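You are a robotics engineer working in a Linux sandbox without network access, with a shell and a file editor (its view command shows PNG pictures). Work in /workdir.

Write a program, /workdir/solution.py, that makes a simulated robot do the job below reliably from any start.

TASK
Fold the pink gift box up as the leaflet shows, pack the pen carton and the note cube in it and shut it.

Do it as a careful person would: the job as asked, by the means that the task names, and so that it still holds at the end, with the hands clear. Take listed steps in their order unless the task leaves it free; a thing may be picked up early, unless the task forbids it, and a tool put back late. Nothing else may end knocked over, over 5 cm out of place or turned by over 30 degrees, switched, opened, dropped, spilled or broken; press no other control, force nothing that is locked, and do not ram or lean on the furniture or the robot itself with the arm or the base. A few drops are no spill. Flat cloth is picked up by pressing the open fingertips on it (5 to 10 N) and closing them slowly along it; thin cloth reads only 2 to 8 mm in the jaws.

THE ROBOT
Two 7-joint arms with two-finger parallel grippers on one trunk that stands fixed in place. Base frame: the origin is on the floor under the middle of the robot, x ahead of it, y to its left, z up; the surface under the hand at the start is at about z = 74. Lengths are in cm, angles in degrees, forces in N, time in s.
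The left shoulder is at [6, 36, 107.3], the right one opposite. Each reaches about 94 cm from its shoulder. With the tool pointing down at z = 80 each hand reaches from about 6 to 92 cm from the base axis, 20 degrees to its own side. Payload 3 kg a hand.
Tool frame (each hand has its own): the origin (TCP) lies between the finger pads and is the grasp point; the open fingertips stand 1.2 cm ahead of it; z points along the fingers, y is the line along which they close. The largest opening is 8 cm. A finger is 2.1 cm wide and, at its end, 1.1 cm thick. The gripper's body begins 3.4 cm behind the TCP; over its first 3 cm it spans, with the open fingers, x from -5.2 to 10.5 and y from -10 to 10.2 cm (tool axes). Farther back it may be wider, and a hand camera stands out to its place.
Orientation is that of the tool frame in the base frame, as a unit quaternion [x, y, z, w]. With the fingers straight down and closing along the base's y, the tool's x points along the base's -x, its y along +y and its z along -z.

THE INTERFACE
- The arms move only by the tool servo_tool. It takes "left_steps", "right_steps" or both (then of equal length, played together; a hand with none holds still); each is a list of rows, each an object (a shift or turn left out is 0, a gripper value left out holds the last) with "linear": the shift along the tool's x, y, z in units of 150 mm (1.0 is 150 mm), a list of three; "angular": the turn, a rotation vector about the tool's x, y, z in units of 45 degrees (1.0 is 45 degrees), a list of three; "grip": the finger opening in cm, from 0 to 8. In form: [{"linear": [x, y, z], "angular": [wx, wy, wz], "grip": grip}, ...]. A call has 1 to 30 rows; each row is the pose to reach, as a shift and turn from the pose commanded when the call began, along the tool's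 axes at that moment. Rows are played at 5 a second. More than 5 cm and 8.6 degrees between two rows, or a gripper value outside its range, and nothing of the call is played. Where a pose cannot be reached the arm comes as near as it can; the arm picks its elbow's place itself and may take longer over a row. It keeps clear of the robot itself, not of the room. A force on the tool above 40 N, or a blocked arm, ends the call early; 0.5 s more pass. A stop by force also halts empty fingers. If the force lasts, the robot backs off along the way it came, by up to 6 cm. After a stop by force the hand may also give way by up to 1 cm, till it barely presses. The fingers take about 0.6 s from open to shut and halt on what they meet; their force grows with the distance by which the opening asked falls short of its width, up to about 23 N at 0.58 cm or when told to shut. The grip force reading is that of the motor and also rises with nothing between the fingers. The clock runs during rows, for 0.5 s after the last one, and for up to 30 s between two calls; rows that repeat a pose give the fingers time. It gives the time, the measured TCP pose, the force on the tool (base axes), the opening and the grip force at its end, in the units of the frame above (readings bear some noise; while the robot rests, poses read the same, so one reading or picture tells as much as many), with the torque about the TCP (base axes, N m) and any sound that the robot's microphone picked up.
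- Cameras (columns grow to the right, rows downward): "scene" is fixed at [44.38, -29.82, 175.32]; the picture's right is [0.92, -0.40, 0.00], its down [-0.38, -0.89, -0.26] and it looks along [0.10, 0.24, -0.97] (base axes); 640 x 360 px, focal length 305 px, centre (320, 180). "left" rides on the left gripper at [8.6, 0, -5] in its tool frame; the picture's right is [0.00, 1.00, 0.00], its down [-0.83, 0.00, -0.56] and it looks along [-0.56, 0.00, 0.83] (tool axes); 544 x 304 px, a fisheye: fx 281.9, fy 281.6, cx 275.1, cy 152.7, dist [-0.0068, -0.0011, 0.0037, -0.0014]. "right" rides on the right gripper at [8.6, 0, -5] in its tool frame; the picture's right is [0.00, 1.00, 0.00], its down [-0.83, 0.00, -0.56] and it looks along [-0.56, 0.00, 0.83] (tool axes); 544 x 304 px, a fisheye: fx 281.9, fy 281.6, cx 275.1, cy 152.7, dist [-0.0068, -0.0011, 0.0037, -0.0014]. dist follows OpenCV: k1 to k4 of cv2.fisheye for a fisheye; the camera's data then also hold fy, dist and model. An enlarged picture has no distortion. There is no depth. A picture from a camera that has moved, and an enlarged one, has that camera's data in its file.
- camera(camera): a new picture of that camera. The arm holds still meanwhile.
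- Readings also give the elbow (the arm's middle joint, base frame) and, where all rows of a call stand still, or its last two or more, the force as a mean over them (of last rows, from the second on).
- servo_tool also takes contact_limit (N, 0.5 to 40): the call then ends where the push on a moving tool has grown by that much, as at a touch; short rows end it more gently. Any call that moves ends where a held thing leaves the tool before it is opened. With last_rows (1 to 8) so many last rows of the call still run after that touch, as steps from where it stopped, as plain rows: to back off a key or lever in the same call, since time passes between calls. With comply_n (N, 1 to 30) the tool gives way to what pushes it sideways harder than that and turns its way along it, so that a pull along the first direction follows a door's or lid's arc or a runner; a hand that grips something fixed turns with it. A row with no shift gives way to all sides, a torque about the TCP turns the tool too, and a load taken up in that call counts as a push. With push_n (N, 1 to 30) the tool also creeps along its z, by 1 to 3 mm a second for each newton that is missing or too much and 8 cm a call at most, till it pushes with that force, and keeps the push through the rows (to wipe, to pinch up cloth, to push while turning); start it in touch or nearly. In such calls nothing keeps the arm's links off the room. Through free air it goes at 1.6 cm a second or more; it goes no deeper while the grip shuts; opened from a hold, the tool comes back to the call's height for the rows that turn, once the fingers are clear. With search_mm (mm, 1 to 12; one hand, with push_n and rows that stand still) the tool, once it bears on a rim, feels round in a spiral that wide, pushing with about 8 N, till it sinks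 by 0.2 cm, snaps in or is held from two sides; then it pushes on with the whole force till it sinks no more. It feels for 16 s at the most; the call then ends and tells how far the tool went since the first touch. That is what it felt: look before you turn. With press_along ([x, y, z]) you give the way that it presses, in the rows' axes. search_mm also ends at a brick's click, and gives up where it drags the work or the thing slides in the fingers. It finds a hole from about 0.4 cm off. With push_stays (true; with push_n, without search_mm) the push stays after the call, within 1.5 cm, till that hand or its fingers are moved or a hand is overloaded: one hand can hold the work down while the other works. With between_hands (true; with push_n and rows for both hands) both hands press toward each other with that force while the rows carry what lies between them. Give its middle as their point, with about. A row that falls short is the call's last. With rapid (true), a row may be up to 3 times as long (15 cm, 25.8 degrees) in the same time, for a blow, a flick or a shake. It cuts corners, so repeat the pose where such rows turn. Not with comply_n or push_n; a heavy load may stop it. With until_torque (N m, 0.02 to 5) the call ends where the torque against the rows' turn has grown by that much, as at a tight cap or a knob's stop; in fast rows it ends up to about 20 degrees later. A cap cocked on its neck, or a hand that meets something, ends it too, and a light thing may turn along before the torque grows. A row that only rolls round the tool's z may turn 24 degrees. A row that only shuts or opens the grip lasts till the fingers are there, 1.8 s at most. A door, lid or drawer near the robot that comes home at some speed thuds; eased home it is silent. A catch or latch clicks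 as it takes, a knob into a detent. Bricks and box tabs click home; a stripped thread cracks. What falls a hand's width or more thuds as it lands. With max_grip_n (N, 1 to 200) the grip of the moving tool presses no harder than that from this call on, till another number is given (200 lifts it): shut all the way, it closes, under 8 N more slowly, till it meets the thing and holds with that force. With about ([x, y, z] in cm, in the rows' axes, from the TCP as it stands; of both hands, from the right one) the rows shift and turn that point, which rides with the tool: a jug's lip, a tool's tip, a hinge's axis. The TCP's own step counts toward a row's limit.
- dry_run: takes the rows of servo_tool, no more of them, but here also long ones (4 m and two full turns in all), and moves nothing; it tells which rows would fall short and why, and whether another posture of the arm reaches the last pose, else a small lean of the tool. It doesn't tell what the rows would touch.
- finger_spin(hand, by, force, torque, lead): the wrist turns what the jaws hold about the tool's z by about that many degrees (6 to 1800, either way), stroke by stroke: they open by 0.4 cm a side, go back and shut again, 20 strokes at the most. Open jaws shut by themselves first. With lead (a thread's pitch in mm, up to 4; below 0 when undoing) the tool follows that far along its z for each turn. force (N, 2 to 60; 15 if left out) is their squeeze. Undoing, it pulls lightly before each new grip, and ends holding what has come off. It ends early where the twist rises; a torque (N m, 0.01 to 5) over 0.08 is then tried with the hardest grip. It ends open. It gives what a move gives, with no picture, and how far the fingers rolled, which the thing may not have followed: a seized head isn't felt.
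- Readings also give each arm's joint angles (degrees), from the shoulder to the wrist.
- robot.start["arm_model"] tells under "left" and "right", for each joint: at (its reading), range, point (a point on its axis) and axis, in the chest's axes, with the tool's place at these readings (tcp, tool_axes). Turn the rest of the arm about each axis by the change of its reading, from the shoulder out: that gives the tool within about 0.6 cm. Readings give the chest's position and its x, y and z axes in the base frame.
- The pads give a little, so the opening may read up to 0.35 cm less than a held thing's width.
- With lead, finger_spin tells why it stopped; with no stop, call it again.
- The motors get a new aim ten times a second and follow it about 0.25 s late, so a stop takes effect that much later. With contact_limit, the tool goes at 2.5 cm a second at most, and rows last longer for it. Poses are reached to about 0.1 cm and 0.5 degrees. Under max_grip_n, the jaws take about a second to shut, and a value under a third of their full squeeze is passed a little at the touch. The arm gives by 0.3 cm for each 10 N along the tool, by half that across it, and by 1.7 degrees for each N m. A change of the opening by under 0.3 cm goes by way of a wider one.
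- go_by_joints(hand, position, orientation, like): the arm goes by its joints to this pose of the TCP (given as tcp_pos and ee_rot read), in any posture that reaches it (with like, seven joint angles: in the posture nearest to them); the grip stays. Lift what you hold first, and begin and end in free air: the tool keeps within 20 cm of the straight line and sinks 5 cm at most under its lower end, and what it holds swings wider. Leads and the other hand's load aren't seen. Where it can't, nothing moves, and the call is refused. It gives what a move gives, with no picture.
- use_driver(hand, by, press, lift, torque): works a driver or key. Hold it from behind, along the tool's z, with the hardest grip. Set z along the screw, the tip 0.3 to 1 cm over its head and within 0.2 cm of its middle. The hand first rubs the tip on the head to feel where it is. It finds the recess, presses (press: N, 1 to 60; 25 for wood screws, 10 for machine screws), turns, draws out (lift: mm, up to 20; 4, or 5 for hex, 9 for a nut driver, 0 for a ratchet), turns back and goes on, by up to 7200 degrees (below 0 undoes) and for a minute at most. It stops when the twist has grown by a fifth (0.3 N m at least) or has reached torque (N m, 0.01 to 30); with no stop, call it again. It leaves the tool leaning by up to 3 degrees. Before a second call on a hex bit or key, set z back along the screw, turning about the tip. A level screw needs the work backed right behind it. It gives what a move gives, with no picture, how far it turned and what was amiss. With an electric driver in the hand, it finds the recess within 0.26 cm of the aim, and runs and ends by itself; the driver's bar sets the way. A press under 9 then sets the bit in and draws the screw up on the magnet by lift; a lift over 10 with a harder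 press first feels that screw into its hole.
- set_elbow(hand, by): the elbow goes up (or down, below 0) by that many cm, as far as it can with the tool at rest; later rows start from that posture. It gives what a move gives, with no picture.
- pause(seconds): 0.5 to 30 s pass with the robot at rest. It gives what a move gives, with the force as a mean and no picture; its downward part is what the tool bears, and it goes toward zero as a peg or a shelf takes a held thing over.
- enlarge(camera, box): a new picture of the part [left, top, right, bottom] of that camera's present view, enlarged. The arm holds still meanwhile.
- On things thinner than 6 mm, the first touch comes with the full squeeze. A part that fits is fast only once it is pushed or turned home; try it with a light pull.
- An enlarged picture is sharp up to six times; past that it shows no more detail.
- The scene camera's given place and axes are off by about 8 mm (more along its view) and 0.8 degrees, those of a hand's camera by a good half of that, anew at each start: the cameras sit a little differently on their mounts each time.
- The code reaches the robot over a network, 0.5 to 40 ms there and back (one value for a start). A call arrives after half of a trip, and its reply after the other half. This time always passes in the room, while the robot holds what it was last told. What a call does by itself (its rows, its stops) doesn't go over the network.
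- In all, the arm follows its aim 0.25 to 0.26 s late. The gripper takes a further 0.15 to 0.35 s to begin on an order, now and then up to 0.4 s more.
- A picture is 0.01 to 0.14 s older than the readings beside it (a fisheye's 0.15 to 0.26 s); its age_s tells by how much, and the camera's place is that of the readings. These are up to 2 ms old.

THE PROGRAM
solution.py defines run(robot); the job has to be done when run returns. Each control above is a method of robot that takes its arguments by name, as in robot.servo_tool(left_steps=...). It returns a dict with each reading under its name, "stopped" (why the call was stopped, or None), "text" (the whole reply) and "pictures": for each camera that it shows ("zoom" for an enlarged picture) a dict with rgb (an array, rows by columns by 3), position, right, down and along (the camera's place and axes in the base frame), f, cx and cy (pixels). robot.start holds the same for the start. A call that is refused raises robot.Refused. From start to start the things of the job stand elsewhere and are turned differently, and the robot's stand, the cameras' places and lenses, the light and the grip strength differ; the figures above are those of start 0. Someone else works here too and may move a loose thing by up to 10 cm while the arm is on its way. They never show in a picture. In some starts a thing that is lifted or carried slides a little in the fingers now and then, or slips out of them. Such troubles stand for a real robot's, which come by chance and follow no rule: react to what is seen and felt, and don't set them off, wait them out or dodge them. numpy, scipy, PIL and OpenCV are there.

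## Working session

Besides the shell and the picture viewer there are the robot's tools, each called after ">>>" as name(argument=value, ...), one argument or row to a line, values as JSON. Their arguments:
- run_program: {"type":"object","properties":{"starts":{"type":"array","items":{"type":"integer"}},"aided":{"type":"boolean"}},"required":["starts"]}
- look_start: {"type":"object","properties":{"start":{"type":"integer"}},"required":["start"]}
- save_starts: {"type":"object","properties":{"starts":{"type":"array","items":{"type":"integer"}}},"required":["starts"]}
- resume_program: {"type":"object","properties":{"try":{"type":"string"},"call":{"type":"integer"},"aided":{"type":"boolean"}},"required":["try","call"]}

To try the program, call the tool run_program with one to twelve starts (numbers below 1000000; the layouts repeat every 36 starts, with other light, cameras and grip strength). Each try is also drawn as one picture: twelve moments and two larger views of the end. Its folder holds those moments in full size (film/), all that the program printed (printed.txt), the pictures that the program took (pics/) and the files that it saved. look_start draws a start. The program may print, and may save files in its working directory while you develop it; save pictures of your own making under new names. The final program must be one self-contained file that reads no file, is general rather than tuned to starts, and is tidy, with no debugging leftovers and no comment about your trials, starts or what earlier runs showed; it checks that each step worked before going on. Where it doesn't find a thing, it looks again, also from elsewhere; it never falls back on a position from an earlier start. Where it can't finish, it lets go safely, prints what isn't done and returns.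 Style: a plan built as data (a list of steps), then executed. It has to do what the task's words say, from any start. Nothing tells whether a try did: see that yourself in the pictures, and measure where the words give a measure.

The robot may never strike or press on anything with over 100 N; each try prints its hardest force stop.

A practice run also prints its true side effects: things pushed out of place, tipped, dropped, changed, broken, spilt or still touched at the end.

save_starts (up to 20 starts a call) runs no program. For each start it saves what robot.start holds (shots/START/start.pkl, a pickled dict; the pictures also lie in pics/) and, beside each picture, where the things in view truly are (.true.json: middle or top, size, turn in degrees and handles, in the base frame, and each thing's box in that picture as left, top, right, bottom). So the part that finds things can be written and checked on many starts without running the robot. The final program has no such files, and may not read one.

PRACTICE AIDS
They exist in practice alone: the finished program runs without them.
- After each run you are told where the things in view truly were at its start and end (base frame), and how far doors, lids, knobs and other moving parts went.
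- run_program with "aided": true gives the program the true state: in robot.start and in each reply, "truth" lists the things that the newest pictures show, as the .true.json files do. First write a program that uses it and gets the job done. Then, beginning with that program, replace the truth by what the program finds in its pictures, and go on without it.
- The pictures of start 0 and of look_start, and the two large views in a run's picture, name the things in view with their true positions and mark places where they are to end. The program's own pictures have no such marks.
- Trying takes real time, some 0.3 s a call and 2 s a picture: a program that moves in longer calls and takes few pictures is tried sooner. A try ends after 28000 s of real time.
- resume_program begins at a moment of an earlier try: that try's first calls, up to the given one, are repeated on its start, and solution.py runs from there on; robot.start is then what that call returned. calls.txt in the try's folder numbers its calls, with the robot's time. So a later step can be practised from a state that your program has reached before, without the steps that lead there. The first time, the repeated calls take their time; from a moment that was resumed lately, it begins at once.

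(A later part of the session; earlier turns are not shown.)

>>> run_program(
  starts=[124,125,126,127,128,129,130,131,132,133,134,135],
)

```text
start 124: the program ran to its end; ended at 744 s after 348 calls; force stops 0; side effects: none; picture: runs/106_start124/film.png
truly, at the start (base frame, cm): pink gift box middle [42.7, 9.2, 74.1], turned -73.0 degrees; pen carton middle [42.4, 43.0, 74.8], turned -42.0 degrees; pink gift box inside top [43.1, 9.4, 74.3], turned -73.0 degrees; note cube middle [43.3, -17.3, 75.2], turned 49.0 degrees; pink gift box left back ear middle [47.3, 23.3, 74.1], turned to 0.0 degrees (shut 90.0, open 0.0); pink gift box left inner wall middle [37.3, 27.2, 74.1], turned to 0.0 degrees (shut 90.0, open 0.0); pink gift box left wall top middle [38.1, 24.3, 74.1], turned to 0.0 degrees (shut 90.0, open 0.0); pink gift box left lid wing middle [56.1, 24.5, 74.1], turned to 0.0 degrees (shut 90.0, open 0.0); pink gift box left outer wall middle [39.0, 21.3, 74.1], turned to -0.0 degrees (shut 90.0, open 0.0); pink gift box right lid wing middle [62.4, 4.0, 74.1], turned to 0.0 degrees (shut 90.0, open 0.0); pink gift box right back ear middle [54.4, 0.1, 74.1], turned to 0.0 degrees (shut 90.0, open 0.0); pink gift box back wall middle [51.0, 11.8, 74.1], turned to -0.0 degrees (shut 90.0, open 0.0); pink gift box lid middle [59.1, 14.2, 74.1], turned to -0.0 degrees (shut 90.0, open 0.0); pink gift box left front ear middle [31.0, 18.3, 74.1], turned to -0.0 degrees (shut 90.0, open 0.0); pink gift box right inner wall middle [48.1, -8.7, 74.1], turned to 0.0 degrees (shut 90.0, open 0.0); pink gift box right wall top middle [47.3, -5.8, 74.1], turned to 0.0 degrees (shut 90.0, open 0.0)
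truly, at the end (base frame, cm): pink gift box left wall top middle [49.1, 13.7, 79.7], turned to 81.9 degrees (shut 90.0, open 0.0); pink gift box right wall top middle [49.0, -5.4, 79.7], turned to 81.4 degrees (shut 90.0, open 0.0); pink gift box left outer wall middle [49.1, 14.0, 76.9], turned to 89.5 degrees (shut 90.0, open 0.0); pink gift box right outer wall middle [49.0, -5.7, 76.9], turned to 89.6 degrees (shut 90.0, open 0.0); pink gift box left inner wall middle [49.1, 13.3, 77.0], turned to 97.2 degrees (shut 90.0, open 0.0); pink gift box right inner wall middle [49.0, -5.0, 77.0], turned to 97.8 degrees (shut 90.0, open 0.0); pink gift box right lid wing middle [49.1, -4.4, 77.4], turned to 94.5 degrees (shut 90.0, open 0.0); header sign middle [48.5, -47.5, 78.8], turned 0.0 degrees; pink gift box lid middle [49.2, 4.1, 79.4], turned to 92.1 degrees (shut 90.0, open 0.0); pink gift box front wall middle [43.2, 4.2, 76.9], turned to 90.4 degrees (shut 90.0, open 0.0); pink gift box tuck flap middle [43.5, 4.2, 76.8], turned to 87.3 degrees (shut 90.0, open 0.0); sign holder middle [48.5, -47.5, 75.0], turned -90.0 degrees; pink gift box back wall middle [55.0, 4.1, 76.9], turned to 90.2 degrees (shut 90.0, open 0.0); square bagged notepad middle [46.5, -59.0, 79.6], turned -90.0 degrees; square bagged notepad middle [50.5, -59.0, 79.6], turned -90.0 degrees; small bagged notepad middle [42.5, -59.0, 78.4], turned -90.0 degrees
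truly, parts that move: pink gift box left back ear turns from 90 (shut) to 0 (open) degrees: 0 at the start, -1.2 to 109.9 on the way, 89.5 at the end; pink gift box left inner wall turns from 90 (shut) to 0 (open) degrees: 0 at the start, 0 to 109.7 on the way, 97.2 at the end; pink gift box left wall top turns from 90 (shut) to 0 (open) degrees: 0 at the start, 0 to 98.6 on the way, 81.9 at the end; pink gift box left lid wing turns from 90 (shut) to 0 (open) degrees: 0 at the start, 0 to 172 on the way, 95.1 at the end; pink gift box left outer wall turns from 90 (shut) to 0 (open) degrees: -0 at the start, -0 to 90.3 on the way, 89.5 at the end; pink gift box right lid wing turns from 90 (shut) to 0 (open) degrees: 0 at the start, 0 to 172 on the way, 94.5 at the end; pink gift box right back ear turns from 90 (shut) to 0 (open) degrees: 0 at the start, -5.1 to 138.4 on the way, 89.5 at the end; pink gift box back wall turns from 90 (shut) to 0 (open) degrees: -0 at the start, -0 to 137.9 on the way, 90.2 at the end
The box is folded, packed and shut.

start 125: the program ran to its end; ended at 764 s after 376 calls; force stops 0; side effects: none; picture: runs/106_start125/film.png
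truly, at the start (base frame, cm): pink gift box middle [62.7, -2.8, 74.1], turned 164.0 degrees; pen carton middle [55.7, 24.0, 74.8], turned 29.0 degrees; pink gift box inside top [62.6, -3.2, 74.3], turned 164.0 degrees; note cube middle [62.7, -35.5, 75.2], turned -176.0 degrees; pink gift box tuck flap middle [55.5, -27.1, 74.1], turned to -0.0 degrees (shut 90.0, open 0.0); pink gift box right lid wing middle [47.5, -16.4, 74.1], turned to 0.0 degrees (shut 90.0, open 0.0); pink gift box right front ear middle [53.5, 8.8, 74.1], turned to -0.0 degrees (shut 90.0, open 0.0); pink gift box lid middle [57.8, -19.3, 74.1], turned to -0.0 degrees (shut 90.0, open 0.0); pink gift box front wall middle [65.1, 5.5, 74.1], turned to 0.0 degrees (shut 90.0, open 0.0); pink gift box right back ear middle [48.7, -7.6, 74.1], turned to 0.0 degrees (shut 90.0, open 0.0); pink gift box back wall middle [60.2, -11.1, 74.1], turned to -0.0 degrees (shut 90.0, open 0.0); pink gift box right outer wall middle [50.6, 0.8, 74.1], turned to -0.0 degrees (shut 90.0, open 0.0); pink gift box right wall top middle [47.7, 1.6, 74.1], turned to -0.0 degrees (shut 90.0, open 0.0); pink gift box right inner wall middle [44.7, 2.5, 74.1], turned to -0.0 degrees (shut 90.0, open 0.0); pink gift box left lid wing middle [68.1, -22.4, 74.1], turned to 0.0 degrees (shut 90.0, open 0.0); pink gift box left back ear middle [71.9, -14.4, 74.1], turned to 0.0 degrees (shut 90.0, open 0.0)
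truly, at the end (base frame, cm): pink gift box right wall top middle [54.7, -9.6, 79.7], turned to 80.5 degrees (shut 90.0, open 0.0); pink gift box left wall top middle [54.7, 9.4, 79.7], turned to 80.8 degrees (shut 90.0, open 0.0); pink gift box right outer wall middle [54.7, -9.9, 76.9], turned to 89.6 degrees (shut 90.0, open 0.0); pink gift box left outer wall middle [54.7, 9.8, 76.9], turned to 89.6 degrees (shut 90.0, open 0.0); pink gift box right inner wall middle [54.7, -9.2, 77.1], turned to 98.7 degrees (shut 90.0, open 0.0); pink gift box right lid wing middle [54.7, -8.6, 77.4], turned to 95.8 degrees (shut 90.0, open 0.0); pink gift box left inner wall middle [54.7, 9.1, 77.1], turned to 98.3 degrees (shut 90.0, open 0.0); pink gift box lid middle [54.7, -0.1, 79.4], turned to 90.9 degrees (shut 90.0, open 0.0); pink gift box front wall middle [48.8, -0.1, 76.9], turned to 89.0 degrees (shut 90.0, open 0.0); header sign middle [63.5, -52.5, 78.8], turned 0.0 degrees; pink gift box back wall middle [60.5, -0.1, 76.9], turned to 91.4 degrees (shut 90.0, open 0.0); sign holder middle [63.5, -52.5, 75.0], turned -90.0 degrees; small bagged notepad middle [53.5, -64.0, 78.4], turned -90.0 degrees; small bagged notepad middle [57.5, -64.0, 78.4], turned -90.0 degrees; square bagged notepad middle [61.5, -64.0, 79.6], turned -90.0 degrees
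truly, parts that move: pink gift box tuck flap turns from 90 (shut) to 0 (open) degrees: -0 at the start, -0 to 114.9 on the way, 88.6 at the end; pink gift box right lid wing turns from 90 (shut) to 0 (open) degrees: 0 at the start, 0 to 172 on the way, 95.8 at the end; pink gift box right front ear turns from 90 (shut) to 0 (open) degrees: -0 at the start, -7.4 to 140.7 on the way, 89.5 at the end; pink gift box lid turns from 90 (shut) to 0 (open) degrees: -0 at the start, -71.8 to 90.9 on the way, 90.9 at the end; pink gift box front wall turns from 90 (shut) to 0 (open) degrees: 0 at the start, 0 to 139.7 on the way, 89 at the end; pink gift box right back ear turns from 90 (shut) to 0 (open) degrees: 0 at the start, -3.9 to 134.7 on the way, 89.5 at the end; pink gift box back wall turns from 90 (shut) to 0 (open) degrees: -0 at the start, -0 to 137.1 on the way, 91.4 at the end; pink gift box right outer wall turns from 90 (shut) to 0 (open) degrees: -0 at the start, -0 to 90.3 on the way, 89.6 at the end
The box is folded, packed and shut.

start 126: the program ran to its end; ended at 775 s after 371 calls; force stops 0; side effects: none; picture: runs/106_start126/film.png
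truly, at the start (base frame, cm): pink gift box middle [57.4, 25.2, 74.1], turned -55.0 degrees; pen carton middle [60.7, 53.0, 74.8], turned -96.0 degrees; pink gift box inside top [57.7, 25.4, 74.3], turned -55.0 degrees; note cube middle [49.6, -3.5, 75.2], turned -78.0 degrees; pink gift box right front ear middle [57.4, 10.4, 74.1], turned to -0.0 degrees (shut 90.0, open 0.0); pink gift box right inner wall middle [68.2, 10.0, 74.1], turned to 0.0 degrees (shut 90.0, open 0.0); pink gift box right wall top middle [66.5, 12.4, 74.1], turned to 0.0 degrees (shut 90.0, open 0.0); pink gift box right outer wall middle [64.7, 15.0, 74.1], turned to -0.0 degrees (shut 90.0, open 0.0); pink gift box left inner wall middle [46.5, 40.5, 74.1], turned to 0.0 degrees (shut 90.0, open 0.0); pink gift box right back ear middle [71.3, 20.3, 74.1], turned to 0.0 degrees (shut 90.0, open 0.0); pink gift box left wall top middle [48.3, 38.0, 74.1], turned to 0.0 degrees (shut 90.0, open 0.0); pink gift box front wall middle [50.3, 20.2, 74.1], turned to 0.0 degrees (shut 90.0, open 0.0); pink gift box left outer wall middle [50.1, 35.5, 74.1], turned to -0.0 degrees (shut 90.0, open 0.0); pink gift box left front ear middle [43.4, 30.1, 74.1], turned to -0.0 degrees (shut 90.0, open 0.0); pink gift box left back ear middle [57.3, 40.0, 74.1], turned to 0.0 degrees (shut 90.0, open 0.0); leaflet middle [95.9, 12.2, 87.3], turned -96.0 degrees
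truly, at the end (base frame, cm): pink gift box right wall top middle [54.4, -0.9, 79.7], turned to 81.0 degrees (shut 90.0, open 0.0); pink gift box left wall top middle [54.3, 18.2, 79.7], turned to 81.4 degrees (shut 90.0, open 0.0); pink gift box right outer wall middle [54.4, -1.2, 76.9], turned to 89.6 degrees (shut 90.0, open 0.0); pink gift box left outer wall middle [54.3, 18.5, 76.9], turned to 89.6 degrees (shut 90.0, open 0.0); pink gift box right inner wall middle [54.4, -0.5, 77.1], turned to 98.2 degrees (shut 90.0, open 0.0); pink gift box right lid wing middle [54.4, 0.1, 77.4], turned to 94.5 degrees (shut 90.0, open 0.0); pink gift box left inner wall middle [54.3, 17.8, 77.0], turned to 97.7 degrees (shut 90.0, open 0.0); header sign middle [58.5, -42.5, 78.8], turned 0.0 degrees; pink gift box lid middle [54.4, 8.6, 79.4], turned to 91.0 degrees (shut 90.0, open 0.0); pink gift box front wall middle [48.4, 8.6, 76.9], turned to 89.1 degrees (shut 90.0, open 0.0); sign holder middle [58.5, -42.5, 75.0], turned -90.0 degrees; pink gift box back wall middle [60.2, 8.7, 76.9], turned to 91.3 degrees (shut 90.0, open 0.0); square bagged notepad middle [56.5, -54.0, 79.6], turned -90.0 degrees; small bagged notepad middle [48.5, -54.0, 78.4], turned -90.0 degrees; small bagged notepad middle [52.5, -54.0, 78.4], turned -90.0 degrees; square bagged notepad middle [60.5, -54.0, 79.6], turned -90.0 degrees
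truly, parts that move: pink gift box right front ear turns from 90 (shut) to 0 (open) degrees: -0 at the start, -7.1 to 139.7 on the way, 89.5 at the end; pink gift box right inner wall turns from 90 (shut) to 0 (open) degrees: 0 at the start, 0 to 108.7 on the way, 98.2 at the end; pink gift box right wall top turns from 90 (shut) to 0 (open) degrees: 0 at the start, -0.3 to 99.3 on the way, 81 at the end; pink gift box right outer wall turns from 90 (shut) to 0 (open) degrees: -0 at the start, -0 to 90.4 on the way, 89.6 at the end; pink gift box left inner wall turns from 90 (shut) to 0 (open) degrees: 0 at the start, 0 to 103 on the way, 97.7 at the end; pink gift box right back ear turns from 90 (shut) to 0 (open) degrees: 0 at the start, -5.1 to 135.9 on the way, 89.5 at the end; pink gift box left wall top turns from 90 (shut) to 0 (open) degrees: 0 at the start, 0 to 98.7 on the way, 81.4 at the end; pink gift box front wall turns from 90 (shut) to 0 (open) degrees: 0 at the start, -1 to 139.6 on the way, 89.1 at the end
The box is folded, packed and shut.

start 127: the program ran to its end; ended at 726 s after 338 calls; force stops 0; side effects: none; picture: runs/106_start127/film.png
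truly, at the start (base frame, cm): pink gift box middle [53.7, -4.8, 74.1], turned -109.0 degrees; pen carton middle [49.2, 26.0, 74.8], turned 59.0 degrees; pink gift box inside top [54.0, -5.0, 74.3], turned -109.0 degrees; note cube middle [58.3, -35.9, 75.2], turned -77.0 degrees; pink gift box left front ear middle [49.5, 9.3, 74.1], turned to -0.0 degrees (shut 90.0, open 0.0); pink gift box left inner wall middle [59.7, 12.9, 74.1], turned to 0.0 degrees (shut 90.0, open 0.0); pink gift box left wall top middle [58.7, 10.0, 74.1], turned to 0.0 degrees (shut 90.0, open 0.0); pink gift box left outer wall middle [57.7, 7.1, 74.1], turned to -0.0 degrees (shut 90.0, open 0.0); pink gift box front wall middle [45.5, -2.1, 74.1], turned to 0.0 degrees (shut 90.0, open 0.0); pink gift box left back ear middle [65.6, 3.9, 74.1], turned to 0.0 degrees (shut 90.0, open 0.0); pink gift box right inner wall middle [47.7, -22.6, 74.1], turned to 0.0 degrees (shut 90.0, open 0.0); pink gift box right back ear middle [57.9, -19.0, 74.1], turned to 0.0 degrees (shut 90.0, open 0.0); pink gift box right wall top middle [48.6, -19.7, 74.1], turned to 0.0 degrees (shut 90.0, open 0.0); pink gift box right lid wing middle [66.6, -20.5, 74.1], turned to 0.0 degrees (shut 90.0, open 0.0); pink gift box right outer wall middle [49.6, -16.8, 74.1], turned to -0.0 degrees (shut 90.0, open 0.0); pink gift box back wall middle [61.9, -7.6, 74.1], turned to -0.0 degrees (shut 90.0, open 0.0)
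truly, at the end (base frame, cm): pink gift box left wall top middle [54.1, 9.7, 79.7], turned to 80.6 degrees (shut 90.0, open 0.0); pink gift box right wall top middle [54.0, -9.4, 79.7], turned to 81.1 degrees (shut 90.0, open 0.0); pink gift box left outer wall middle [54.1, 10.0, 76.9], turned to 89.6 degrees (shut 90.0, open 0.0); pink gift box right outer wall middle [54.0, -9.7, 76.9], turned to 89.6 degrees (shut 90.0, open 0.0); pink gift box left inner wall middle [54.1, 9.3, 77.1], turned to 98.5 degrees (shut 90.0, open 0.0); pink gift box right inner wall middle [54.0, -9.0, 77.1], turned to 98.1 degrees (shut 90.0, open 0.0); pink gift box right lid wing middle [54.0, -8.4, 77.4], turned to 95.1 degrees (shut 90.0, open 0.0); pink gift box lid middle [54.1, 0.2, 79.4], turned to 91.4 degrees (shut 90.0, open 0.0); pink gift box front wall middle [48.1, 0.2, 76.9], turned to 89.6 degrees (shut 90.0, open 0.0); pink gift box back wall middle [59.9, 0.1, 76.9], turned to 90.9 degrees (shut 90.0, open 0.0); hook ticket middle [70.6, 50.0, 77.0], turned -90.0 degrees; crayon box middle [59.1, 58.5, 79.7], turned -84.0 degrees; hook ticket middle [74.2, 50.0, 77.0], turned -90.0 degrees; ticket holder middle [74.1, 50.0, 74.9], turned -90.0 degrees; header sign middle [58.5, -62.5, 78.8], turned 0.0 degrees; hook ticket middle [77.8, 50.0, 77.0], turned -90.0 degrees
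truly, parts that move: pink gift box left front ear turns from 90 (shut) to 0 (open) degrees: -0 at the start, -6.7 to 124 on the way, 89.5 at the end; pink gift box left inner wall turns from 90 (shut) to 0 (open) degrees: 0 at the start, 0 to 109.4 on the way, 98.5 at the end; pink gift box left wall top turns from 90 (shut) to 0 (open) degrees: 0 at the start, -0.1 to 98.7 on the way, 80.6 at the end; pink gift box left outer wall turns from 90 (shut) to 0 (open) degrees: -0 at the start, -0 to 90.5 on the way, 89.6 at the end; pink gift box front wall turns from 90 (shut) to 0 (open) degrees: 0 at the start, 0 to 139.4 on the way, 89.6 at the end; pink gift box left back ear turns from 90 (shut) to 0 (open) degrees: 0 at the start, -2 to 112.5 on the way, 89.5 at the end; pink gift box right inner wall turns from 90 (shut) to 0 (open) degrees: 0 at the start, 0 to 107.9 on the way, 98.1 at the end; pink gift box right back ear turns from 90 (shut) to 0 (open) degrees: 0 at the start, -3.7 to 140.2 on the way, 89.5 at the end
The box is folded, packed and shut.

start 128: the program ran to its end; ended at 699 s after 329 calls; force stops 0; side effects: none; picture: runs/106_start128/film.png
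truly, at the start (base frame, cm): pink gift box middle [61.5, 7.5, 74.1], turned -70.0 degrees; pen carton middle [77.0, 32.9, 74.8], turned 163.0 degrees; pink gift box inside top [61.9, 7.7, 74.3], turned -70.0 degrees; note cube middle [57.3, -21.7, 75.2], turned -116.0 degrees; pink gift box left inner wall middle [55.0, 25.1, 74.1], turned to 0.0 degrees (shut 90.0, open 0.0); pink gift box left back ear middle [65.3, 21.8, 74.1], turned to 0.0 degrees (shut 90.0, open 0.0); pink gift box left wall top middle [56.0, 22.2, 74.1], turned to 0.0 degrees (shut 90.0, open 0.0); pink gift box left outer wall middle [57.1, 19.3, 74.1], turned to -0.0 degrees (shut 90.0, open 0.0); pink gift box left lid wing middle [74.0, 23.6, 74.1], turned to 0.0 degrees (shut 90.0, open 0.0); pink gift box left front ear middle [49.3, 15.9, 74.1], turned to -0.0 degrees (shut 90.0, open 0.0); pink gift box back wall middle [69.6, 10.5, 74.1], turned to -0.0 degrees (shut 90.0, open 0.0); pink gift box lid middle [77.6, 13.5, 74.1], turned to -0.0 degrees (shut 90.0, open 0.0); pink gift box right front ear middle [57.7, -6.8, 74.1], turned to -0.0 degrees (shut 90.0, open 0.0); pink gift box front wall middle [53.4, 4.5, 74.1], turned to 0.0 degrees (shut 90.0, open 0.0); pink gift box tuck flap middle [85.2, 16.3, 74.1], turned to -0.0 degrees (shut 90.0, open 0.0); pink gift box right inner wall middle [68.0, -10.0, 74.1], turned to 0.0 degrees (shut 90.0, open 0.0)
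truly, at the end (base frame, cm): pink gift box left wall top middle [55.7, 9.5, 79.7], turned to 81.5 degrees (shut 90.0, open 0.0); pink gift box right wall top middle [55.9, -9.6, 79.7], turned to 81.2 degrees (shut 90.0, open 0.0); pink gift box left outer wall middle [55.7, 9.8, 76.9], turned to 89.6 degrees (shut 90.0, open 0.0); pink gift box right outer wall middle [55.9, -9.9, 76.9], turned to 89.6 degrees (shut 90.0, open 0.0); pink gift box left inner wall middle [55.7, 9.1, 77.0], turned to 97.7 degrees (shut 90.0, open 0.0); pink gift box right inner wall middle [55.8, -9.2, 77.1], turned to 98.0 degrees (shut 90.0, open 0.0); pink gift box right lid wing middle [55.8, -8.5, 77.4], turned to 95.4 degrees (shut 90.0, open 0.0); pink gift box lid middle [55.8, 0.0, 79.4], turned to 91.0 degrees (shut 90.0, open 0.0); pink gift box front wall middle [49.8, -0.1, 76.9], turned to 89.1 degrees (shut 90.0, open 0.0); pink gift box back wall middle [61.6, 0.0, 76.9], turned to 91.3 degrees (shut 90.0, open 0.0); header sign middle [68.5, -52.5, 78.8], turned 0.0 degrees; sign holder middle [68.5, -52.5, 75.0], turned -90.0 degrees; small bagged notepad middle [58.5, -64.0, 78.4], turned -90.0 degrees; small bagged notepad middle [62.5, -64.0, 78.4], turned -90.0 degrees
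truly, parts that move: pink gift box left inner wall turns from 90 (shut) to 0 (open) degrees: 0 at the start, 0 to 109.7 on the way, 97.7 at the end; pink gift box left back ear turns from 90 (shut) to 0 (open) degrees: 0 at the start, -1.1 to 109.3 on the way, 89.5 at the end; pink gift box left wall top turns from 90 (shut) to 0 (open) degrees: 0 at the start, 0 to 98.4 on the way, 81.5 at the end; pink gift box left outer wall turns from 90 (shut) to 0 (open) degrees: -0 at the start, -0 to 90 on the way, 89.6 at the end; pink gift box left lid wing turns from 90 (shut) to 0 (open) degrees: 0 at the start, 0 to 172 on the way, 95.2 at the end; pink gift box left front ear turns from 90 (shut) to 0 (open) degrees: -0 at the start, -6.9 to 116.3 on the way, 89.5 at the end; pink gift box back wall turns from 90 (shut) to 0 (open) degrees: -0 at the start, -0 to 137.3 on the way, 91.3 at the end; pink gift box lid turns from 90 (shut) to 0 (open) degrees: -0 at the start, -70.9 to 91 on the way, 91 at the end
The box is folded, packed and shut.

start 129: the program ran to its end; ended at 743 s after 351 calls; force stops 0; side effects: none; picture: runs/106_start129/film.png
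truly, at the start (base frame, cm): pink gift box middle [50.6, 3.6, 74.1], turned -69.0 degrees; pen carton middle [63.2, 35.2, 74.8], turned 165.0 degrees; pink gift box inside top [51.0, 3.7, 74.3], turned -69.0 degrees; note cube middle [47.2, -28.3, 75.2], turned 113.0 degrees; pink gift box right inner wall middle [57.2, -13.9, 74.1], turned to 0.0 degrees (shut 90.0, open 0.0); pink gift box right wall top middle [56.1, -11.1, 74.1], turned to 0.0 degrees (shut 90.0, open 0.0); pink gift box right front ear middle [46.9, -10.7, 74.1], turned to -0.0 degrees (shut 90.0, open 0.0); pink gift box right outer wall middle [55.1, -8.2, 74.1], turned to -0.0 degrees (shut 90.0, open 0.0); pink gift box left back ear middle [54.3, 17.9, 74.1], turned to 0.0 degrees (shut 90.0, open 0.0); pink gift box left inner wall middle [44.0, 21.1, 74.1], turned to 0.0 degrees (shut 90.0, open 0.0); pink gift box left wall top middle [45.1, 18.3, 74.1], turned to 0.0 degrees (shut 90.0, open 0.0); pink gift box right back ear middle [62.9, -4.7, 74.1], turned to 0.0 degrees (shut 90.0, open 0.0); pink gift box left outer wall middle [46.2, 15.4, 74.1], turned to -0.0 degrees (shut 90.0, open 0.0); pink gift box left lid wing middle [63.0, 19.7, 74.1], turned to 0.0 degrees (shut 90.0, open 0.0); pink gift box front wall middle [42.5, 0.6, 74.1], turned to 0.0 degrees (shut 90.0, open 0.0); pink gift box left front ear middle [38.4, 11.9, 74.1], turned to -0.0 degrees (shut 90.0, open 0.0)
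truly, at the end (base frame, cm): pink gift box right wall top middle [54.3, -9.9, 79.7], turned to 82.1 degrees (shut 90.0, open 0.0); pink gift box left wall top middle [54.1, 9.2, 79.7], turned to 81.2 degrees (shut 90.0, open 0.0); pink gift box right outer wall middle [54.3, -10.2, 76.9], turned to 89.5 degrees (shut 90.0, open 0.0); pink gift box right inner wall middle [54.3, -9.5, 77.0], turned to 97.1 degrees (shut 90.0, open 0.0); pink gift box left outer wall middle [54.1, 9.5, 76.9], turned to 89.6 degrees (shut 90.0, open 0.0); pink gift box right lid wing middle [54.3, -8.9, 77.4], turned to 94.4 degrees (shut 90.0, open 0.0); pink gift box left inner wall middle [54.1, 8.8, 77.1], turned to 98.0 degrees (shut 90.0, open 0.0); pink gift box lid middle [54.3, -0.4, 79.4], turned to 91.3 degrees (shut 90.0, open 0.0); header sign middle [58.5, -52.5, 78.8], turned 0.0 degrees; pink gift box front wall middle [48.3, -0.4, 76.9], turned to 89.5 degrees (shut 90.0, open 0.0); pink gift box tuck flap middle [48.6, -0.4, 76.8], turned to 88.2 degrees (shut 90.0, open 0.0); sign holder middle [58.5, -52.5, 75.0], turned -90.0 degrees; pink gift box back wall middle [60.1, -0.3, 76.9], turned to 91.0 degrees (shut 90.0, open 0.0); square bagged notepad middle [56.5, -64.0, 79.6], turned -90.0 degrees; small bagged notepad middle [48.5, -64.0, 78.4], turned -90.0 degrees; small bagged notepad middle [52.5, -64.0, 78.4], turned -90.0 degrees
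truly, parts that move: pink gift box right inner wall turns from 90 (shut) to 0 (open) degrees: 0 at the start, 0 to 98.5 on the way, 97.1 at the end; pink gift box right wall top turns from 90 (shut) to 0 (open) degrees: 0 at the start, -0.3 to 99 on the way, 82.1 at the end; pink gift box right front ear turns from 90 (shut) to 0 (open) degrees: -0 at the start, -7.1 to 140.7 on the way, 89.5 at the end; pink gift box right outer wall turns from 90 (shut) to 0 (open) degrees: -0 at the start, -0.1 to 90.4 on the way, 89.5 at the end; pink gift box left back ear turns from 90 (shut) to 0 (open) degrees: 0 at the start, -1.1 to 105.8 on the way, 89.5 at the end; pink gift box left inner wall turns from 90 (shut) to 0 (open) degrees: 0 at the start, 0 to 109.3 on the way, 98 at the end; pink gift box left wall top turns from 90 (shut) to 0 (open) degrees: 0 at the start, 0 to 98.4 on the way, 81.2 at the end; pink gift box right back ear turns from 90 (shut) to 0 (open) degrees: 0 at the start, -3.9 to 135 on the way, 89.5 at the end
The box is folded, packed and shut.

start 130: the program ran to its end; ended at 744 s after 346 calls; force stops 0; side effects: none; picture: runs/106_start130/film.png
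truly, at the start (base frame, cm): pink gift box middle [59.1, -1.4, 74.1], turned -154.0 degrees; pen carton middle [45.5, 24.5, 74.8], turned 151.0 degrees; pink gift box inside top [59.3, -1.8, 74.3], turned -154.0 degrees; note cube middle [41.2, -33.6, 75.2], turned -138.0 degrees; pink gift box right back ear middle [52.0, -14.4, 74.1], turned to 0.0 degrees (shut 90.0, open 0.0); pink gift box right lid wing middle [57.1, -21.7, 74.1], turned to 0.0 degrees (shut 90.0, open 0.0); pink gift box right inner wall middle [42.3, -9.7, 74.1], turned to 0.0 degrees (shut 90.0, open 0.0); pink gift box right wall top middle [45.0, -8.3, 74.1], turned to 0.0 degrees (shut 90.0, open 0.0); pink gift box right outer wall middle [47.8, -7.0, 74.1], turned to -0.0 degrees (shut 90.0, open 0.0); pink gift box back wall middle [62.9, -9.2, 74.1], turned to -0.0 degrees (shut 90.0, open 0.0); pink gift box left front ear middle [66.2, 11.5, 74.1], turned to -0.0 degrees (shut 90.0, open 0.0); pink gift box lid middle [66.6, -16.8, 74.1], turned to -0.0 degrees (shut 90.0, open 0.0); pink gift box right front ear middle [44.5, 0.9, 74.1], turned to -0.0 degrees (shut 90.0, open 0.0); pink gift box left wall top middle [73.2, 5.5, 74.1], turned to 0.0 degrees (shut 90.0, open 0.0); pink gift box left outer wall middle [70.4, 4.1, 74.1], turned to -0.0 degrees (shut 90.0, open 0.0); pink gift box left inner wall middle [75.9, 6.8, 74.1], turned to 0.0 degrees (shut 90.0, open 0.0)
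truly, at the end (base frame, cm): pink gift box left wall top middle [52.5, 9.7, 79.7], turned to 81.2 degrees (shut 90.0, open 0.0); pink gift box right wall top middle [52.8, -9.4, 79.7], turned to 80.5 degrees (shut 90.0, open 0.0); pink gift box left outer wall middle [52.5, 10.0, 76.9], turned to 89.6 degrees (shut 90.0, open 0.0); pink gift box right outer wall middle [52.8, -9.7, 76.9], turned to 89.6 degrees (shut 90.0, open 0.0); pink gift box left inner wall middle [52.5, 9.3, 77.1], turned to 97.9 degrees (shut 90.0, open 0.0); pink gift box right inner wall middle [52.8, -9.0, 77.1], turned to 98.6 degrees (shut 90.0, open 0.0); pink gift box right lid wing middle [52.7, -8.4, 77.4], turned to 94.5 degrees (shut 90.0, open 0.0); pink gift box lid middle [52.7, 0.2, 79.4], turned to 90.9 degrees (shut 90.0, open 0.0); pink gift box front wall middle [46.7, 0.1, 76.9], turned to 89.0 degrees (shut 90.0, open 0.0); pink gift box tuck flap middle [47.0, 0.1, 76.8], turned to 88.6 degrees (shut 90.0, open 0.0); hook ticket middle [65.6, 50.0, 77.0], turned -90.0 degrees; pink gift box back wall middle [58.5, 0.2, 76.9], turned to 91.4 degrees (shut 90.0, open 0.0); crayon box middle [54.1, 58.5, 79.7], turned -84.0 degrees; hook ticket middle [69.2, 50.0, 77.0], turned -90.0 degrees; ticket holder middle [69.1, 50.0, 74.9], turned -90.0 degrees; hook ticket middle [72.8, 50.0, 77.0], turned -90.0 degrees
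truly, parts that move: pink gift box right back ear turns from 90 (shut) to 0 (open) degrees: 0 at the start, -4.1 to 134.8 on the way, 89.5 at the end; pink gift box right lid wing turns from 90 (shut) to 0 (open) degrees: 0 at the start, 0 to 172 on the way, 94.5 at the end; pink gift box right inner wall turns from 90 (shut) to 0 (open) degrees: 0 at the start, 0 to 108.8 on the way, 98.6 at the end; pink gift box right wall top turns from 90 (shut) to 0 (open) degrees: 0 at the start, -0.2 to 99.1 on the way, 80.5 at the end; pink gift box right outer wall turns from 90 (shut) to 0 (open) degrees: -0 at the start, -0 to 90.4 on the way, 89.6 at the end; pink gift box back wall turns from 90 (shut) to 0 (open) degrees: -0 at the start, -0 to 137.2 on the way, 91.4 at the end; pink gift box left front ear turns from 90 (shut) to 0 (open) degrees: -0 at the start, -4.4 to 121.6 on the way, 89.5 at the end; pink gift box lid turns from 90 (shut) to 0 (open) degrees: -0 at the start, -71.2 to 90.9 on the way, 90.9 at the end
The box is folded, packed and shut.

start 131: the program ran to its end; ended at 748 s after 353 calls; force stops 0; side effects: none; picture: runs/106_start131/film.png
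truly, at the start (base frame, cm): pink gift box middle [50.6, -5.6, 74.1], turned -134.0 degrees; pen carton middle [64.1, 22.5, 74.8], turned -65.0 degrees; pink gift box inside top [50.9, -5.8, 74.3], turned -134.0 degrees; note cube middle [48.8, -41.4, 75.2], turned -161.0 degrees; pink gift box right lid wing middle [55.5, -25.3, 74.1], turned to 0.0 degrees (shut 90.0, open 0.0); pink gift box right back ear middle [48.2, -20.2, 74.1], turned to 0.0 degrees (shut 90.0, open 0.0); pink gift box lid middle [62.9, -17.5, 74.1], turned to -0.0 degrees (shut 90.0, open 0.0); pink gift box back wall middle [56.8, -11.6, 74.1], turned to -0.0 degrees (shut 90.0, open 0.0); pink gift box tuck flap middle [68.7, -23.2, 74.1], turned to -0.0 degrees (shut 90.0, open 0.0); pink gift box right outer wall middle [41.8, -14.6, 74.1], turned to -0.0 degrees (shut 90.0, open 0.0); pink gift box right wall top middle [39.6, -16.8, 74.1], turned to 0.0 degrees (shut 90.0, open 0.0); pink gift box right inner wall middle [37.5, -18.9, 74.1], turned to 0.0 degrees (shut 90.0, open 0.0); pink gift box left front ear middle [52.9, 9.1, 74.1], turned to -0.0 degrees (shut 90.0, open 0.0); pink gift box left wall top middle [61.5, 5.7, 74.1], turned to 0.0 degrees (shut 90.0, open 0.0); pink gift box left outer wall middle [59.4, 3.5, 74.1], turned to -0.0 degrees (shut 90.0, open 0.0); pink gift box left inner wall middle [63.7, 7.8, 74.1], turned to 0.0 degrees (shut 90.0, open 0.0)
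truly, at the end (base frame, cm): pink gift box left wall top middle [53.1, 9.7, 79.7], turned to 80.6 degrees (shut 90.0, open 0.0); pink gift box right wall top middle [53.0, -9.4, 79.7], turned to 81.5 degrees (shut 90.0, open 0.0); pink gift box left outer wall middle [53.1, 10.0, 76.9], turned to 89.6 degrees (shut 90.0, open 0.0); pink gift box left inner wall middle [53.1, 9.3, 77.1], turned to 98.5 degrees (shut 90.0, open 0.0); pink gift box right outer wall middle [53.0, -9.7, 76.9], turned to 89.6 degrees (shut 90.0, open 0.0); pink gift box right inner wall middle [53.0, -9.0, 77.0], turned to 97.6 degrees (shut 90.0, open 0.0); pink gift box right lid wing middle [53.0, -8.4, 77.4], turned to 94.1 degrees (shut 90.0, open 0.0); pink gift box lid middle [53.1, 0.2, 79.4], turned to 91.2 degrees (shut 90.0, open 0.0); pink gift box front wall middle [47.1, 0.2, 76.9], turned to 89.3 degrees (shut 90.0, open 0.0); pink gift box tuck flap middle [47.4, 0.2, 76.8], turned to 88.3 degrees (shut 90.0, open 0.0); hook ticket middle [65.6, 50.0, 77.0], turned -90.0 degrees; pink gift box back wall middle [58.9, 0.1, 76.9], turned to 91.1 degrees (shut 90.0, open 0.0); hook ticket middle [69.2, 50.0, 77.0], turned -90.0 degrees; crayon box middle [54.1, 58.5, 79.7], turned -84.0 degrees; ticket holder middle [69.1, 50.0, 74.9], turned -90.0 degrees; hook ticket middle [72.8, 50.0, 77.0], turned -90.0 degrees
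truly, parts that move: pink gift box right lid wing turns from 90 (shut) to 0 (open) degrees: 0 at the start, -1.4 to 172 on the way, 94.1 at the end; pink gift box right back ear turns from 90 (shut) to 0 (open) degrees: 0 at the start, -3.8 to 137.4 on the way, 89.5 at the end; pink gift box lid turns from 90 (shut) to 0 (open) degrees: -0 at the start, -71 to 91.2 on the way, 91.2 at the end; pink gift box back wall turns from 90 (shut) to 0 (open) degrees: -0 at the start, -0 to 137 on the way, 91.1 at the end; pink gift box tuck flap turns from 90 (shut) to 0 (open) degrees: -0 at the start, -0.2 to 111.1 on the way, 88.3 at the end; pink gift box right outer wall turns from 90 (shut) to 0 (open) degrees: -0 at the start, -0 to 90.4 on the way, 89.6 at the end; pink gift box right wall top turns from 90 (shut) to 0 (open) degrees: 0 at the start, -0.3 to 99.4 on the way, 81.5 at the end; pink gift box right inner wall turns from 90 (shut) to 0 (open) degrees: 0 at the start, 0 to 99.1 on the way, 97.6 at the end
The box is folded, packed and shut.

start 132: the program ran to its end; ended at 736 s after 348 calls; force stops 0; side effects: none; picture: runs/106_start132/film.png
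truly, at the start (base frame, cm): pink gift box middle [52.9, 0.0, 74.1], turned -99.0 degrees; pen carton middle [50.4, 31.3, 74.8], turned -60.0 degrees; pink gift box inside top [53.3, -0.1, 74.3], turned -99.0 degrees; note cube middle [62.5, -31.4, 75.2], turned 45.0 degrees; pink gift box right back ear middle [59.4, -13.3, 74.1], turned to 0.0 degrees (shut 90.0, open 0.0); pink gift box right lid wing middle [68.3, -13.4, 74.1], turned to 0.0 degrees (shut 90.0, open 0.0); pink gift box right inner wall middle [49.9, -18.5, 74.1], turned to 0.0 degrees (shut 90.0, open 0.0); pink gift box right wall top middle [50.4, -15.5, 74.1], turned to 0.0 degrees (shut 90.0, open 0.0); pink gift box right outer wall middle [50.9, -12.5, 74.1], turned to -0.0 degrees (shut 90.0, open 0.0); pink gift box left inner wall middle [55.9, 18.4, 74.1], turned to 0.0 degrees (shut 90.0, open 0.0); pink gift box left wall top middle [55.5, 15.4, 74.1], turned to 0.0 degrees (shut 90.0, open 0.0); pink gift box back wall middle [61.5, -1.4, 74.1], turned to -0.0 degrees (shut 90.0, open 0.0); pink gift box left outer wall middle [55.0, 12.4, 74.1], turned to -0.0 degrees (shut 90.0, open 0.0); pink gift box left front ear middle [46.5, 13.3, 74.1], turned to -0.0 degrees (shut 90.0, open 0.0); pink gift box lid middle [69.9, -2.8, 74.1], turned to -0.0 degrees (shut 90.0, open 0.0); pink gift box right front ear middle [42.6, -10.6, 74.1], turned to -0.0 degrees (shut 90.0, open 0.0)
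truly, at the end (base frame, cm): pink gift box right wall top middle [54.8, -9.9, 79.7], turned to 81.1 degrees (shut 90.0, open 0.0); pink gift box left wall top middle [54.9, 9.2, 79.7], turned to 81.5 degrees (shut 90.0, open 0.0); pink gift box right outer wall middle [54.8, -10.2, 76.9], turned to 89.5 degrees (shut 90.0, open 0.0); pink gift box left outer wall middle [54.9, 9.5, 76.9], turned to 89.5 degrees (shut 90.0, open 0.0); pink gift box right inner wall middle [54.8, -9.5, 77.1], turned to 98.1 degrees (shut 90.0, open 0.0); pink gift box left inner wall middle [54.9, 8.8, 77.0], turned to 97.7 degrees (shut 90.0, open 0.0); pink gift box right lid wing middle [55.0, -8.7, 77.4], turned to 99.2 degrees (shut 90.0, open 0.0); pink gift box lid middle [55.1, -0.3, 79.4], turned to 93.0 degrees (shut 90.0, open 0.0); pink gift box front wall middle [48.9, -0.3, 76.9], turned to 88.8 degrees (shut 90.0, open 0.0); pink gift box tuck flap middle [49.3, -0.3, 76.8], turned to 86.3 degrees (shut 90.0, open 0.0); pink gift box back wall middle [60.8, -0.4, 76.9], turned to 89.3 degrees (shut 90.0, open 0.0); header sign middle [58.5, -57.5, 78.8], turned 0.0 degrees; sign holder middle [58.5, -57.5, 75.0], turned -90.0 degrees; hook ticket middle [70.6, 55.0, 77.0], turned -90.0 degrees; hook ticket middle [74.2, 55.0, 77.0], turned -90.0 degrees; crayon box middle [59.1, 63.5, 79.7], turned -84.0 degrees
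truly, parts that move: pink gift box right back ear turns from 90 (shut) to 0 (open) degrees: 0 at the start, -3.8 to 136.2 on the way, 89.5 at the end; pink gift box right lid wing turns from 90 (shut) to 0 (open) degrees: 0 at the start, 0 to 172 on the way, 99.2 at the end; pink gift box right inner wall turns from 90 (shut) to 0 (open) degrees: 0 at the start, 0 to 102.3 on the way, 98.1 at the end; pink gift box right wall top turns from 90 (shut) to 0 (open) degrees: 0 at the start, -0.3 to 98.9 on the way, 81.1 at the end; pink gift box right outer wall turns from 90 (shut) to 0 (open) degrees: -0 at the start, -0 to 90.4 on the way, 89.5 at the end; pink gift box left inner wall turns from 90 (shut) to 0 (open) degrees: 0 at the start, 0 to 109.3 on the way, 97.7 at the end; pink gift box left wall top turns from 90 (shut) to 0 (open) degrees: 0 at the start, -0.1 to 98.7 on the way, 81.5 at the end; pink gift box back wall turns from 90 (shut) to 0 (open) degrees: -0 at the start, -0 to 137.1 on the way, 89.3 at the end
The box is folded, packed and shut.

start 133: the program ran to its end; ended at 701 s after 324 calls; force stops 0; side effects: none; picture: runs/106_start133/film.png
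truly, at the start (base frame, cm): pink gift box middle [46.1, 1.3, 74.1], turned -88.0 degrees; pen carton middle [50.9, 35.6, 74.8], turned -154.0 degrees; pink gift box inside top [46.5, 1.3, 74.3], turned -88.0 degrees; note cube middle [54.8, -27.7, 75.2], turned -168.0 degrees; pink gift box right back ear middle [55.0, -10.5, 74.1], turned to 0.0 degrees (shut 90.0, open 0.0); pink gift box left lid wing middle [63.1, 12.5, 74.1], turned to 0.0 degrees (shut 90.0, open 0.0); pink gift box right lid wing middle [63.7, -8.9, 74.1], turned to 0.0 degrees (shut 90.0, open 0.0); pink gift box left back ear middle [54.3, 13.6, 74.1], turned to 0.0 degrees (shut 90.0, open 0.0); pink gift box right inner wall middle [46.6, -17.4, 74.1], turned to 0.0 degrees (shut 90.0, open 0.0); pink gift box left inner wall middle [45.6, 20.0, 74.1], turned to 0.0 degrees (shut 90.0, open 0.0); pink gift box right wall top middle [46.6, -14.4, 74.1], turned to 0.0 degrees (shut 90.0, open 0.0); pink gift box right outer wall middle [46.5, -11.3, 74.1], turned to -0.0 degrees (shut 90.0, open 0.0); pink gift box left wall top middle [45.7, 17.0, 74.1], turned to 0.0 degrees (shut 90.0, open 0.0); pink gift box left outer wall middle [45.8, 13.9, 74.1], turned to -0.0 degrees (shut 90.0, open 0.0); pink gift box back wall middle [54.8, 1.6, 74.1], turned to -0.0 degrees (shut 90.0, open 0.0); pink gift box lid middle [63.3, 1.8, 74.1], turned to -0.0 degrees (shut 90.0, open 0.0)
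truly, at the end (base frame, cm): pink gift box left wall top middle [49.8, 9.5, 79.7], turned to 80.9 degrees (shut 90.0, open 0.0); pink gift box right wall top middle [50.0, -9.6, 79.7], turned to 81.3 degrees (shut 90.0, open 0.0); pink gift box left outer wall middle [49.8, 9.8, 76.9], turned to 89.6 degrees (shut 90.0, open 0.0); pink gift box right outer wall middle [50.0, -9.9, 76.9], turned to 89.6 degrees (shut 90.0, open 0.0); pink gift box left inner wall middle [49.8, 9.1, 77.1], turned to 98.2 degrees (shut 90.0, open 0.0); pink gift box right inner wall middle [50.0, -9.2, 77.1], turned to 97.8 degrees (shut 90.0, open 0.0); pink gift box right lid wing middle [50.0, -8.6, 77.4], turned to 94.9 degrees (shut 90.0, open 0.0); header sign middle [53.5, -52.5, 78.8], turned 0.0 degrees; pink gift box lid middle [50.0, 0.0, 79.4], turned to 90.9 degrees (shut 90.0, open 0.0); pink gift box front wall middle [44.0, -0.1, 76.9], turned to 89.0 degrees (shut 90.0, open 0.0); pink gift box tuck flap middle [44.3, -0.1, 76.8], turned to 88.6 degrees (shut 90.0, open 0.0); sign holder middle [53.5, -52.5, 75.0], turned -90.0 degrees; pink gift box back wall middle [55.8, 0.0, 76.9], turned to 91.4 degrees (shut 90.0, open 0.0); square bagged notepad middle [51.5, -64.0, 79.6], turned -90.0 degrees; small bagged notepad middle [43.5, -64.0, 78.4], turned -90.0 degrees; small bagged notepad middle [47.5, -64.0, 78.4], turned -90.0 degrees
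truly, parts that move: pink gift box right back ear turns from 90 (shut) to 0 (open) degrees: 0 at the start, -5.2 to 137.2 on the way, 89.5 at the end; pink gift box left lid wing turns from 90 (shut) to 0 (open) degrees: 0 at the start, -0.4 to 172 on the way, 96.1 at the end; pink gift box right lid wing turns from 90 (shut) to 0 (open) degrees: 0 at the start, 0 to 172 on the way, 94.9 at the end; pink gift box left back ear turns from 90 (shut) to 0 (open) degrees: 0 at the start, -1.2 to 109.1 on the way, 89.5 at the end; pink gift box right inner wall turns from 90 (shut) to 0 (open) degrees: 0 at the start, 0 to 107.9 on the way, 97.8 at the end; pink gift box left inner wall turns from 90 (shut) to 0 (open) degrees: 0 at the start, 0 to 109.6 on the way, 98.2 at the end; pink gift box right wall top turns from 90 (shut) to 0 (open) degrees: 0 at the start, -0.3 to 99.1 on the way, 81.3 at the end; pink gift box right outer wall turns from 90 (shut) to 0 (open) degrees: -0 at the start, -0 to 90.4 on the way, 89.6 at the end
The box is folded, packed and shut.

start 134: the program ran to its end; ended at 773 s after 372 calls; force stops 0; side effects: none; picture: runs/106_start134/film.png
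truly, at the start (base frame, cm): pink gift box middle [59.4, 6.9, 74.1], turned 140.0 degrees; pen carton middle [58.6, 30.9, 74.8], turned -163.0 degrees; pink gift box inside top [59.1, 6.6, 74.3], turned 140.0 degrees; note cube middle [59.0, -22.6, 75.2], turned 39.0 degrees; pink gift box right front ear middle [55.6, 21.2, 74.1], turned to -0.0 degrees (shut 90.0, open 0.0); pink gift box left lid wing middle [56.5, -13.2, 74.1], turned to 0.0 degrees (shut 90.0, open 0.0); pink gift box right wall top middle [47.4, 17.0, 74.1], turned to 0.0 degrees (shut 90.0, open 0.0); pink gift box right inner wall middle [45.1, 18.9, 74.1], turned to 0.0 degrees (shut 90.0, open 0.0); pink gift box right outer wall middle [49.7, 15.0, 74.1], turned to -0.0 degrees (shut 90.0, open 0.0); pink gift box front wall middle [64.9, 13.5, 74.1], turned to 0.0 degrees (shut 90.0, open 0.0); pink gift box tuck flap middle [43.2, -12.5, 74.1], turned to -0.0 degrees (shut 90.0, open 0.0); pink gift box lid middle [48.4, -6.2, 74.1], turned to -0.0 degrees (shut 90.0, open 0.0); pink gift box left back ear middle [63.2, -7.4, 74.1], turned to 0.0 degrees (shut 90.0, open 0.0); pink gift box back wall middle [53.8, 0.3, 74.1], turned to -0.0 degrees (shut 90.0, open 0.0); pink gift box right back ear middle [44.7, 8.2, 74.1], turned to 0.0 degrees (shut 90.0, open 0.0); hook ticket middle [70.6, 55.0, 77.0], turned -90.0 degrees
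truly, at the end (base frame, cm): pink gift box right wall top middle [55.5, -7.9, 79.7], turned to 80.4 degrees (shut 90.0, open 0.0); pink gift box left wall top middle [54.6, 11.1, 79.7], turned to 81.1 degrees (shut 90.0, open 0.0); pink gift box right outer wall middle [55.5, -8.2, 76.9], turned to 89.6 degrees (shut 90.0, open 0.0); pink gift box left outer wall middle [54.6, 11.5, 76.9], turned to 89.6 degrees (shut 90.0, open 0.0); pink gift box right inner wall middle [55.4, -7.5, 77.1], turned to 98.8 degrees (shut 90.0, open 0.0); pink gift box right lid wing middle [55.4, -6.9, 77.4], turned to 94.9 degrees (shut 90.0, open 0.0); pink gift box left inner wall middle [54.6, 10.8, 77.1], turned to 98.0 degrees (shut 90.0, open 0.0); pink gift box lid middle [55.0, 1.6, 79.4], turned to 90.9 degrees (shut 90.0, open 0.0); pink gift box front wall middle [49.1, 1.4, 76.9], turned to 89.0 degrees (shut 90.0, open 0.0); pink gift box back wall middle [60.9, 1.9, 76.9], turned to 91.4 degrees (shut 90.0, open 0.0); header sign middle [58.5, -57.5, 78.8], turned 0.0 degrees; sign holder middle [58.5, -57.5, 75.0], turned -90.0 degrees; hook ticket middle [70.6, 55.0, 77.0], turned -90.0 degrees; crayon box middle [59.1, 63.5, 79.7], turned -84.0 degrees; hook ticket middle [74.2, 55.0, 77.0], turned -90.0 degrees; ticket holder middle [74.1, 55.0, 74.9], turned -90.0 degrees
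truly, parts that move: pink gift box right front ear turns from 90 (shut) to 0 (open) degrees: -0 at the start, -6.4 to 141.6 on the way, 89.5 at the end; pink gift box left lid wing turns from 90 (shut) to 0 (open) degrees: 0 at the start, 0 to 172 on the way, 95.1 at the end; pink gift box right wall top turns from 90 (shut) to 0 (open) degrees: 0 at the start, -0.4 to 98.1 on the way, 80.4 at the end; pink gift box right inner wall turns from 90 (shut) to 0 (open) degrees: 0 at the start, 0 to 110.2 on the way, 98.8 at the end; pink gift box right outer wall turns from 90 (shut) to 0 (open) degrees: -0 at the start, -0 to 90.3 on the way, 89.6 at the end; pink gift box front wall turns from 90 (shut) to 0 (open) degrees: 0 at the start, -1.2 to 139 on the way, 89 at the end; pink gift box tuck flap turns from 90 (shut) to 0 (open) degrees: -0 at the start, -0 to 112.5 on the way, 88.6 at the end; pink gift box lid turns from 90 (shut) to 0 (open) degrees: -0 at the start, -70.7 to 90.9 on the way, 90.9 at the end
The box is folded, packed and shut.

start 135: the program ran to its end; ended at 713 s after 325 calls; force stops 0; side effects: none; picture: runs/106_start135/film.png
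truly, at the start (base frame, cm): pink gift box middle [48.8, -2.8, 74.1], turned -85.0 degrees; pen carton middle [70.8, 22.3, 74.8], turned 55.0 degrees; pink gift box inside top [49.1, -2.8, 74.3], turned -85.0 degrees; note cube middle [56.4, -29.0, 75.2], turned 87.0 degrees; pink gift box right inner wall middle [50.2, -21.5, 74.1], turned to 0.0 degrees (shut 90.0, open 0.0); pink gift box right wall top middle [50.0, -18.5, 74.1], turned to 0.0 degrees (shut 90.0, open 0.0); pink gift box right outer wall middle [49.8, -15.4, 74.1], turned to -0.0 degrees (shut 90.0, open 0.0); pink gift box right front ear middle [41.2, -15.6, 74.1], turned to -0.0 degrees (shut 90.0, open 0.0); pink gift box right back ear middle [58.2, -14.2, 74.1], turned to 0.0 degrees (shut 90.0, open 0.0); pink gift box left back ear middle [56.3, 9.9, 74.1], turned to 0.0 degrees (shut 90.0, open 0.0); pink gift box left inner wall middle [47.3, 15.8, 74.1], turned to 0.0 degrees (shut 90.0, open 0.0); pink gift box left lid wing middle [65.1, 9.2, 74.1], turned to 0.0 degrees (shut 90.0, open 0.0); pink gift box left wall top middle [47.5, 12.8, 74.1], turned to 0.0 degrees (shut 90.0, open 0.0); pink gift box right lid wing middle [66.8, -12.1, 74.1], turned to 0.0 degrees (shut 90.0, open 0.0); pink gift box left outer wall middle [47.7, 9.7, 74.1], turned to -0.0 degrees (shut 90.0, open 0.0); header sign middle [53.5, -57.5, 78.8], turned 0.0 degrees
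truly, at the end (base frame, cm): pink gift box middle [53.4, -0.1, 74.1], turned -90.0 degrees; pink gift box right wall top middle [53.5, -9.6, 79.7], turned to 80.9 degrees (shut 90.0, open 0.0); pink gift box left wall top middle [53.3, 9.4, 79.7], turned to 81.0 degrees (shut 90.0, open 0.0); pink gift box right outer wall middle [53.5, -9.9, 76.9], turned to 89.6 degrees (shut 90.0, open 0.0); pink gift box left outer wall middle [53.3, 9.8, 76.9], turned to 89.6 degrees (shut 90.0, open 0.0); pink gift box right inner wall middle [53.5, -9.2, 77.1], turned to 98.3 degrees (shut 90.0, open 0.0); pink gift box left inner wall middle [53.3, 9.1, 77.1], turned to 98.2 degrees (shut 90.0, open 0.0); pink gift box right lid wing middle [53.5, -8.6, 77.4], turned to 94.9 degrees (shut 90.0, open 0.0); pink gift box lid middle [53.5, -0.1, 79.4], turned to 92.2 degrees (shut 90.0, open 0.0); pink gift box front wall middle [47.5, -0.1, 76.9], turned to 90.1 degrees (shut 90.0, open 0.0); pink gift box tuck flap middle [47.8, -0.1, 76.8], turned to 87.2 degrees (shut 90.0, open 0.0); pink gift box back wall middle [59.3, 0.0, 76.9], turned to 90.1 degrees (shut 90.0, open 0.0); header sign middle [53.5, -57.5, 78.8], turned 0.0 degrees; sign holder middle [53.5, -57.5, 75.0], turned -90.0 degrees; hook ticket middle [69.2, 55.0, 77.0], turned -90.0 degrees; crayon box middle [54.1, 63.5, 79.7], turned -84.0 degrees
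truly, parts that move: pink gift box right inner wall turns from 90 (shut) to 0 (open) degrees: 0 at the start, 0 to 107.9 on the way, 98.3 at the end; pink gift box right wall top turns from 90 (shut) to 0 (open) degrees: 0 at the start, -0.3 to 99 on the way, 80.9 at the end; pink gift box right outer wall turns from 90 (shut) to 0 (open) degrees: -0 at the start, -0 to 90.4 on the way, 89.6 at the end; pink gift box right front ear turns from 90 (shut) to 0 (open) degrees: -0 at the start, -6.9 to 142.2 on the way, 89.5 at the end; pink gift box right back ear turns from 90 (shut) to 0 (open) degrees: 0 at the start, -3.8 to 134.2 on the way, 89.5 at the end; pink gift box left back ear turns from 90 (shut) to 0 (open) degrees: 0 at the start, -1.1 to 105.1 on the way, 89.5 at the end; pink gift box left inner wall turns from 90 (shut) to 0 (open) degrees: 0 at the start, 0 to 109.1 on the way, 98.2 at the end; pink gift box left lid wing turns from 90 (shut) to 0 (open) degrees: 0 at the start, 0 to 172 on the way, 95.4 at the end
The box is folded, packed and shut.
```

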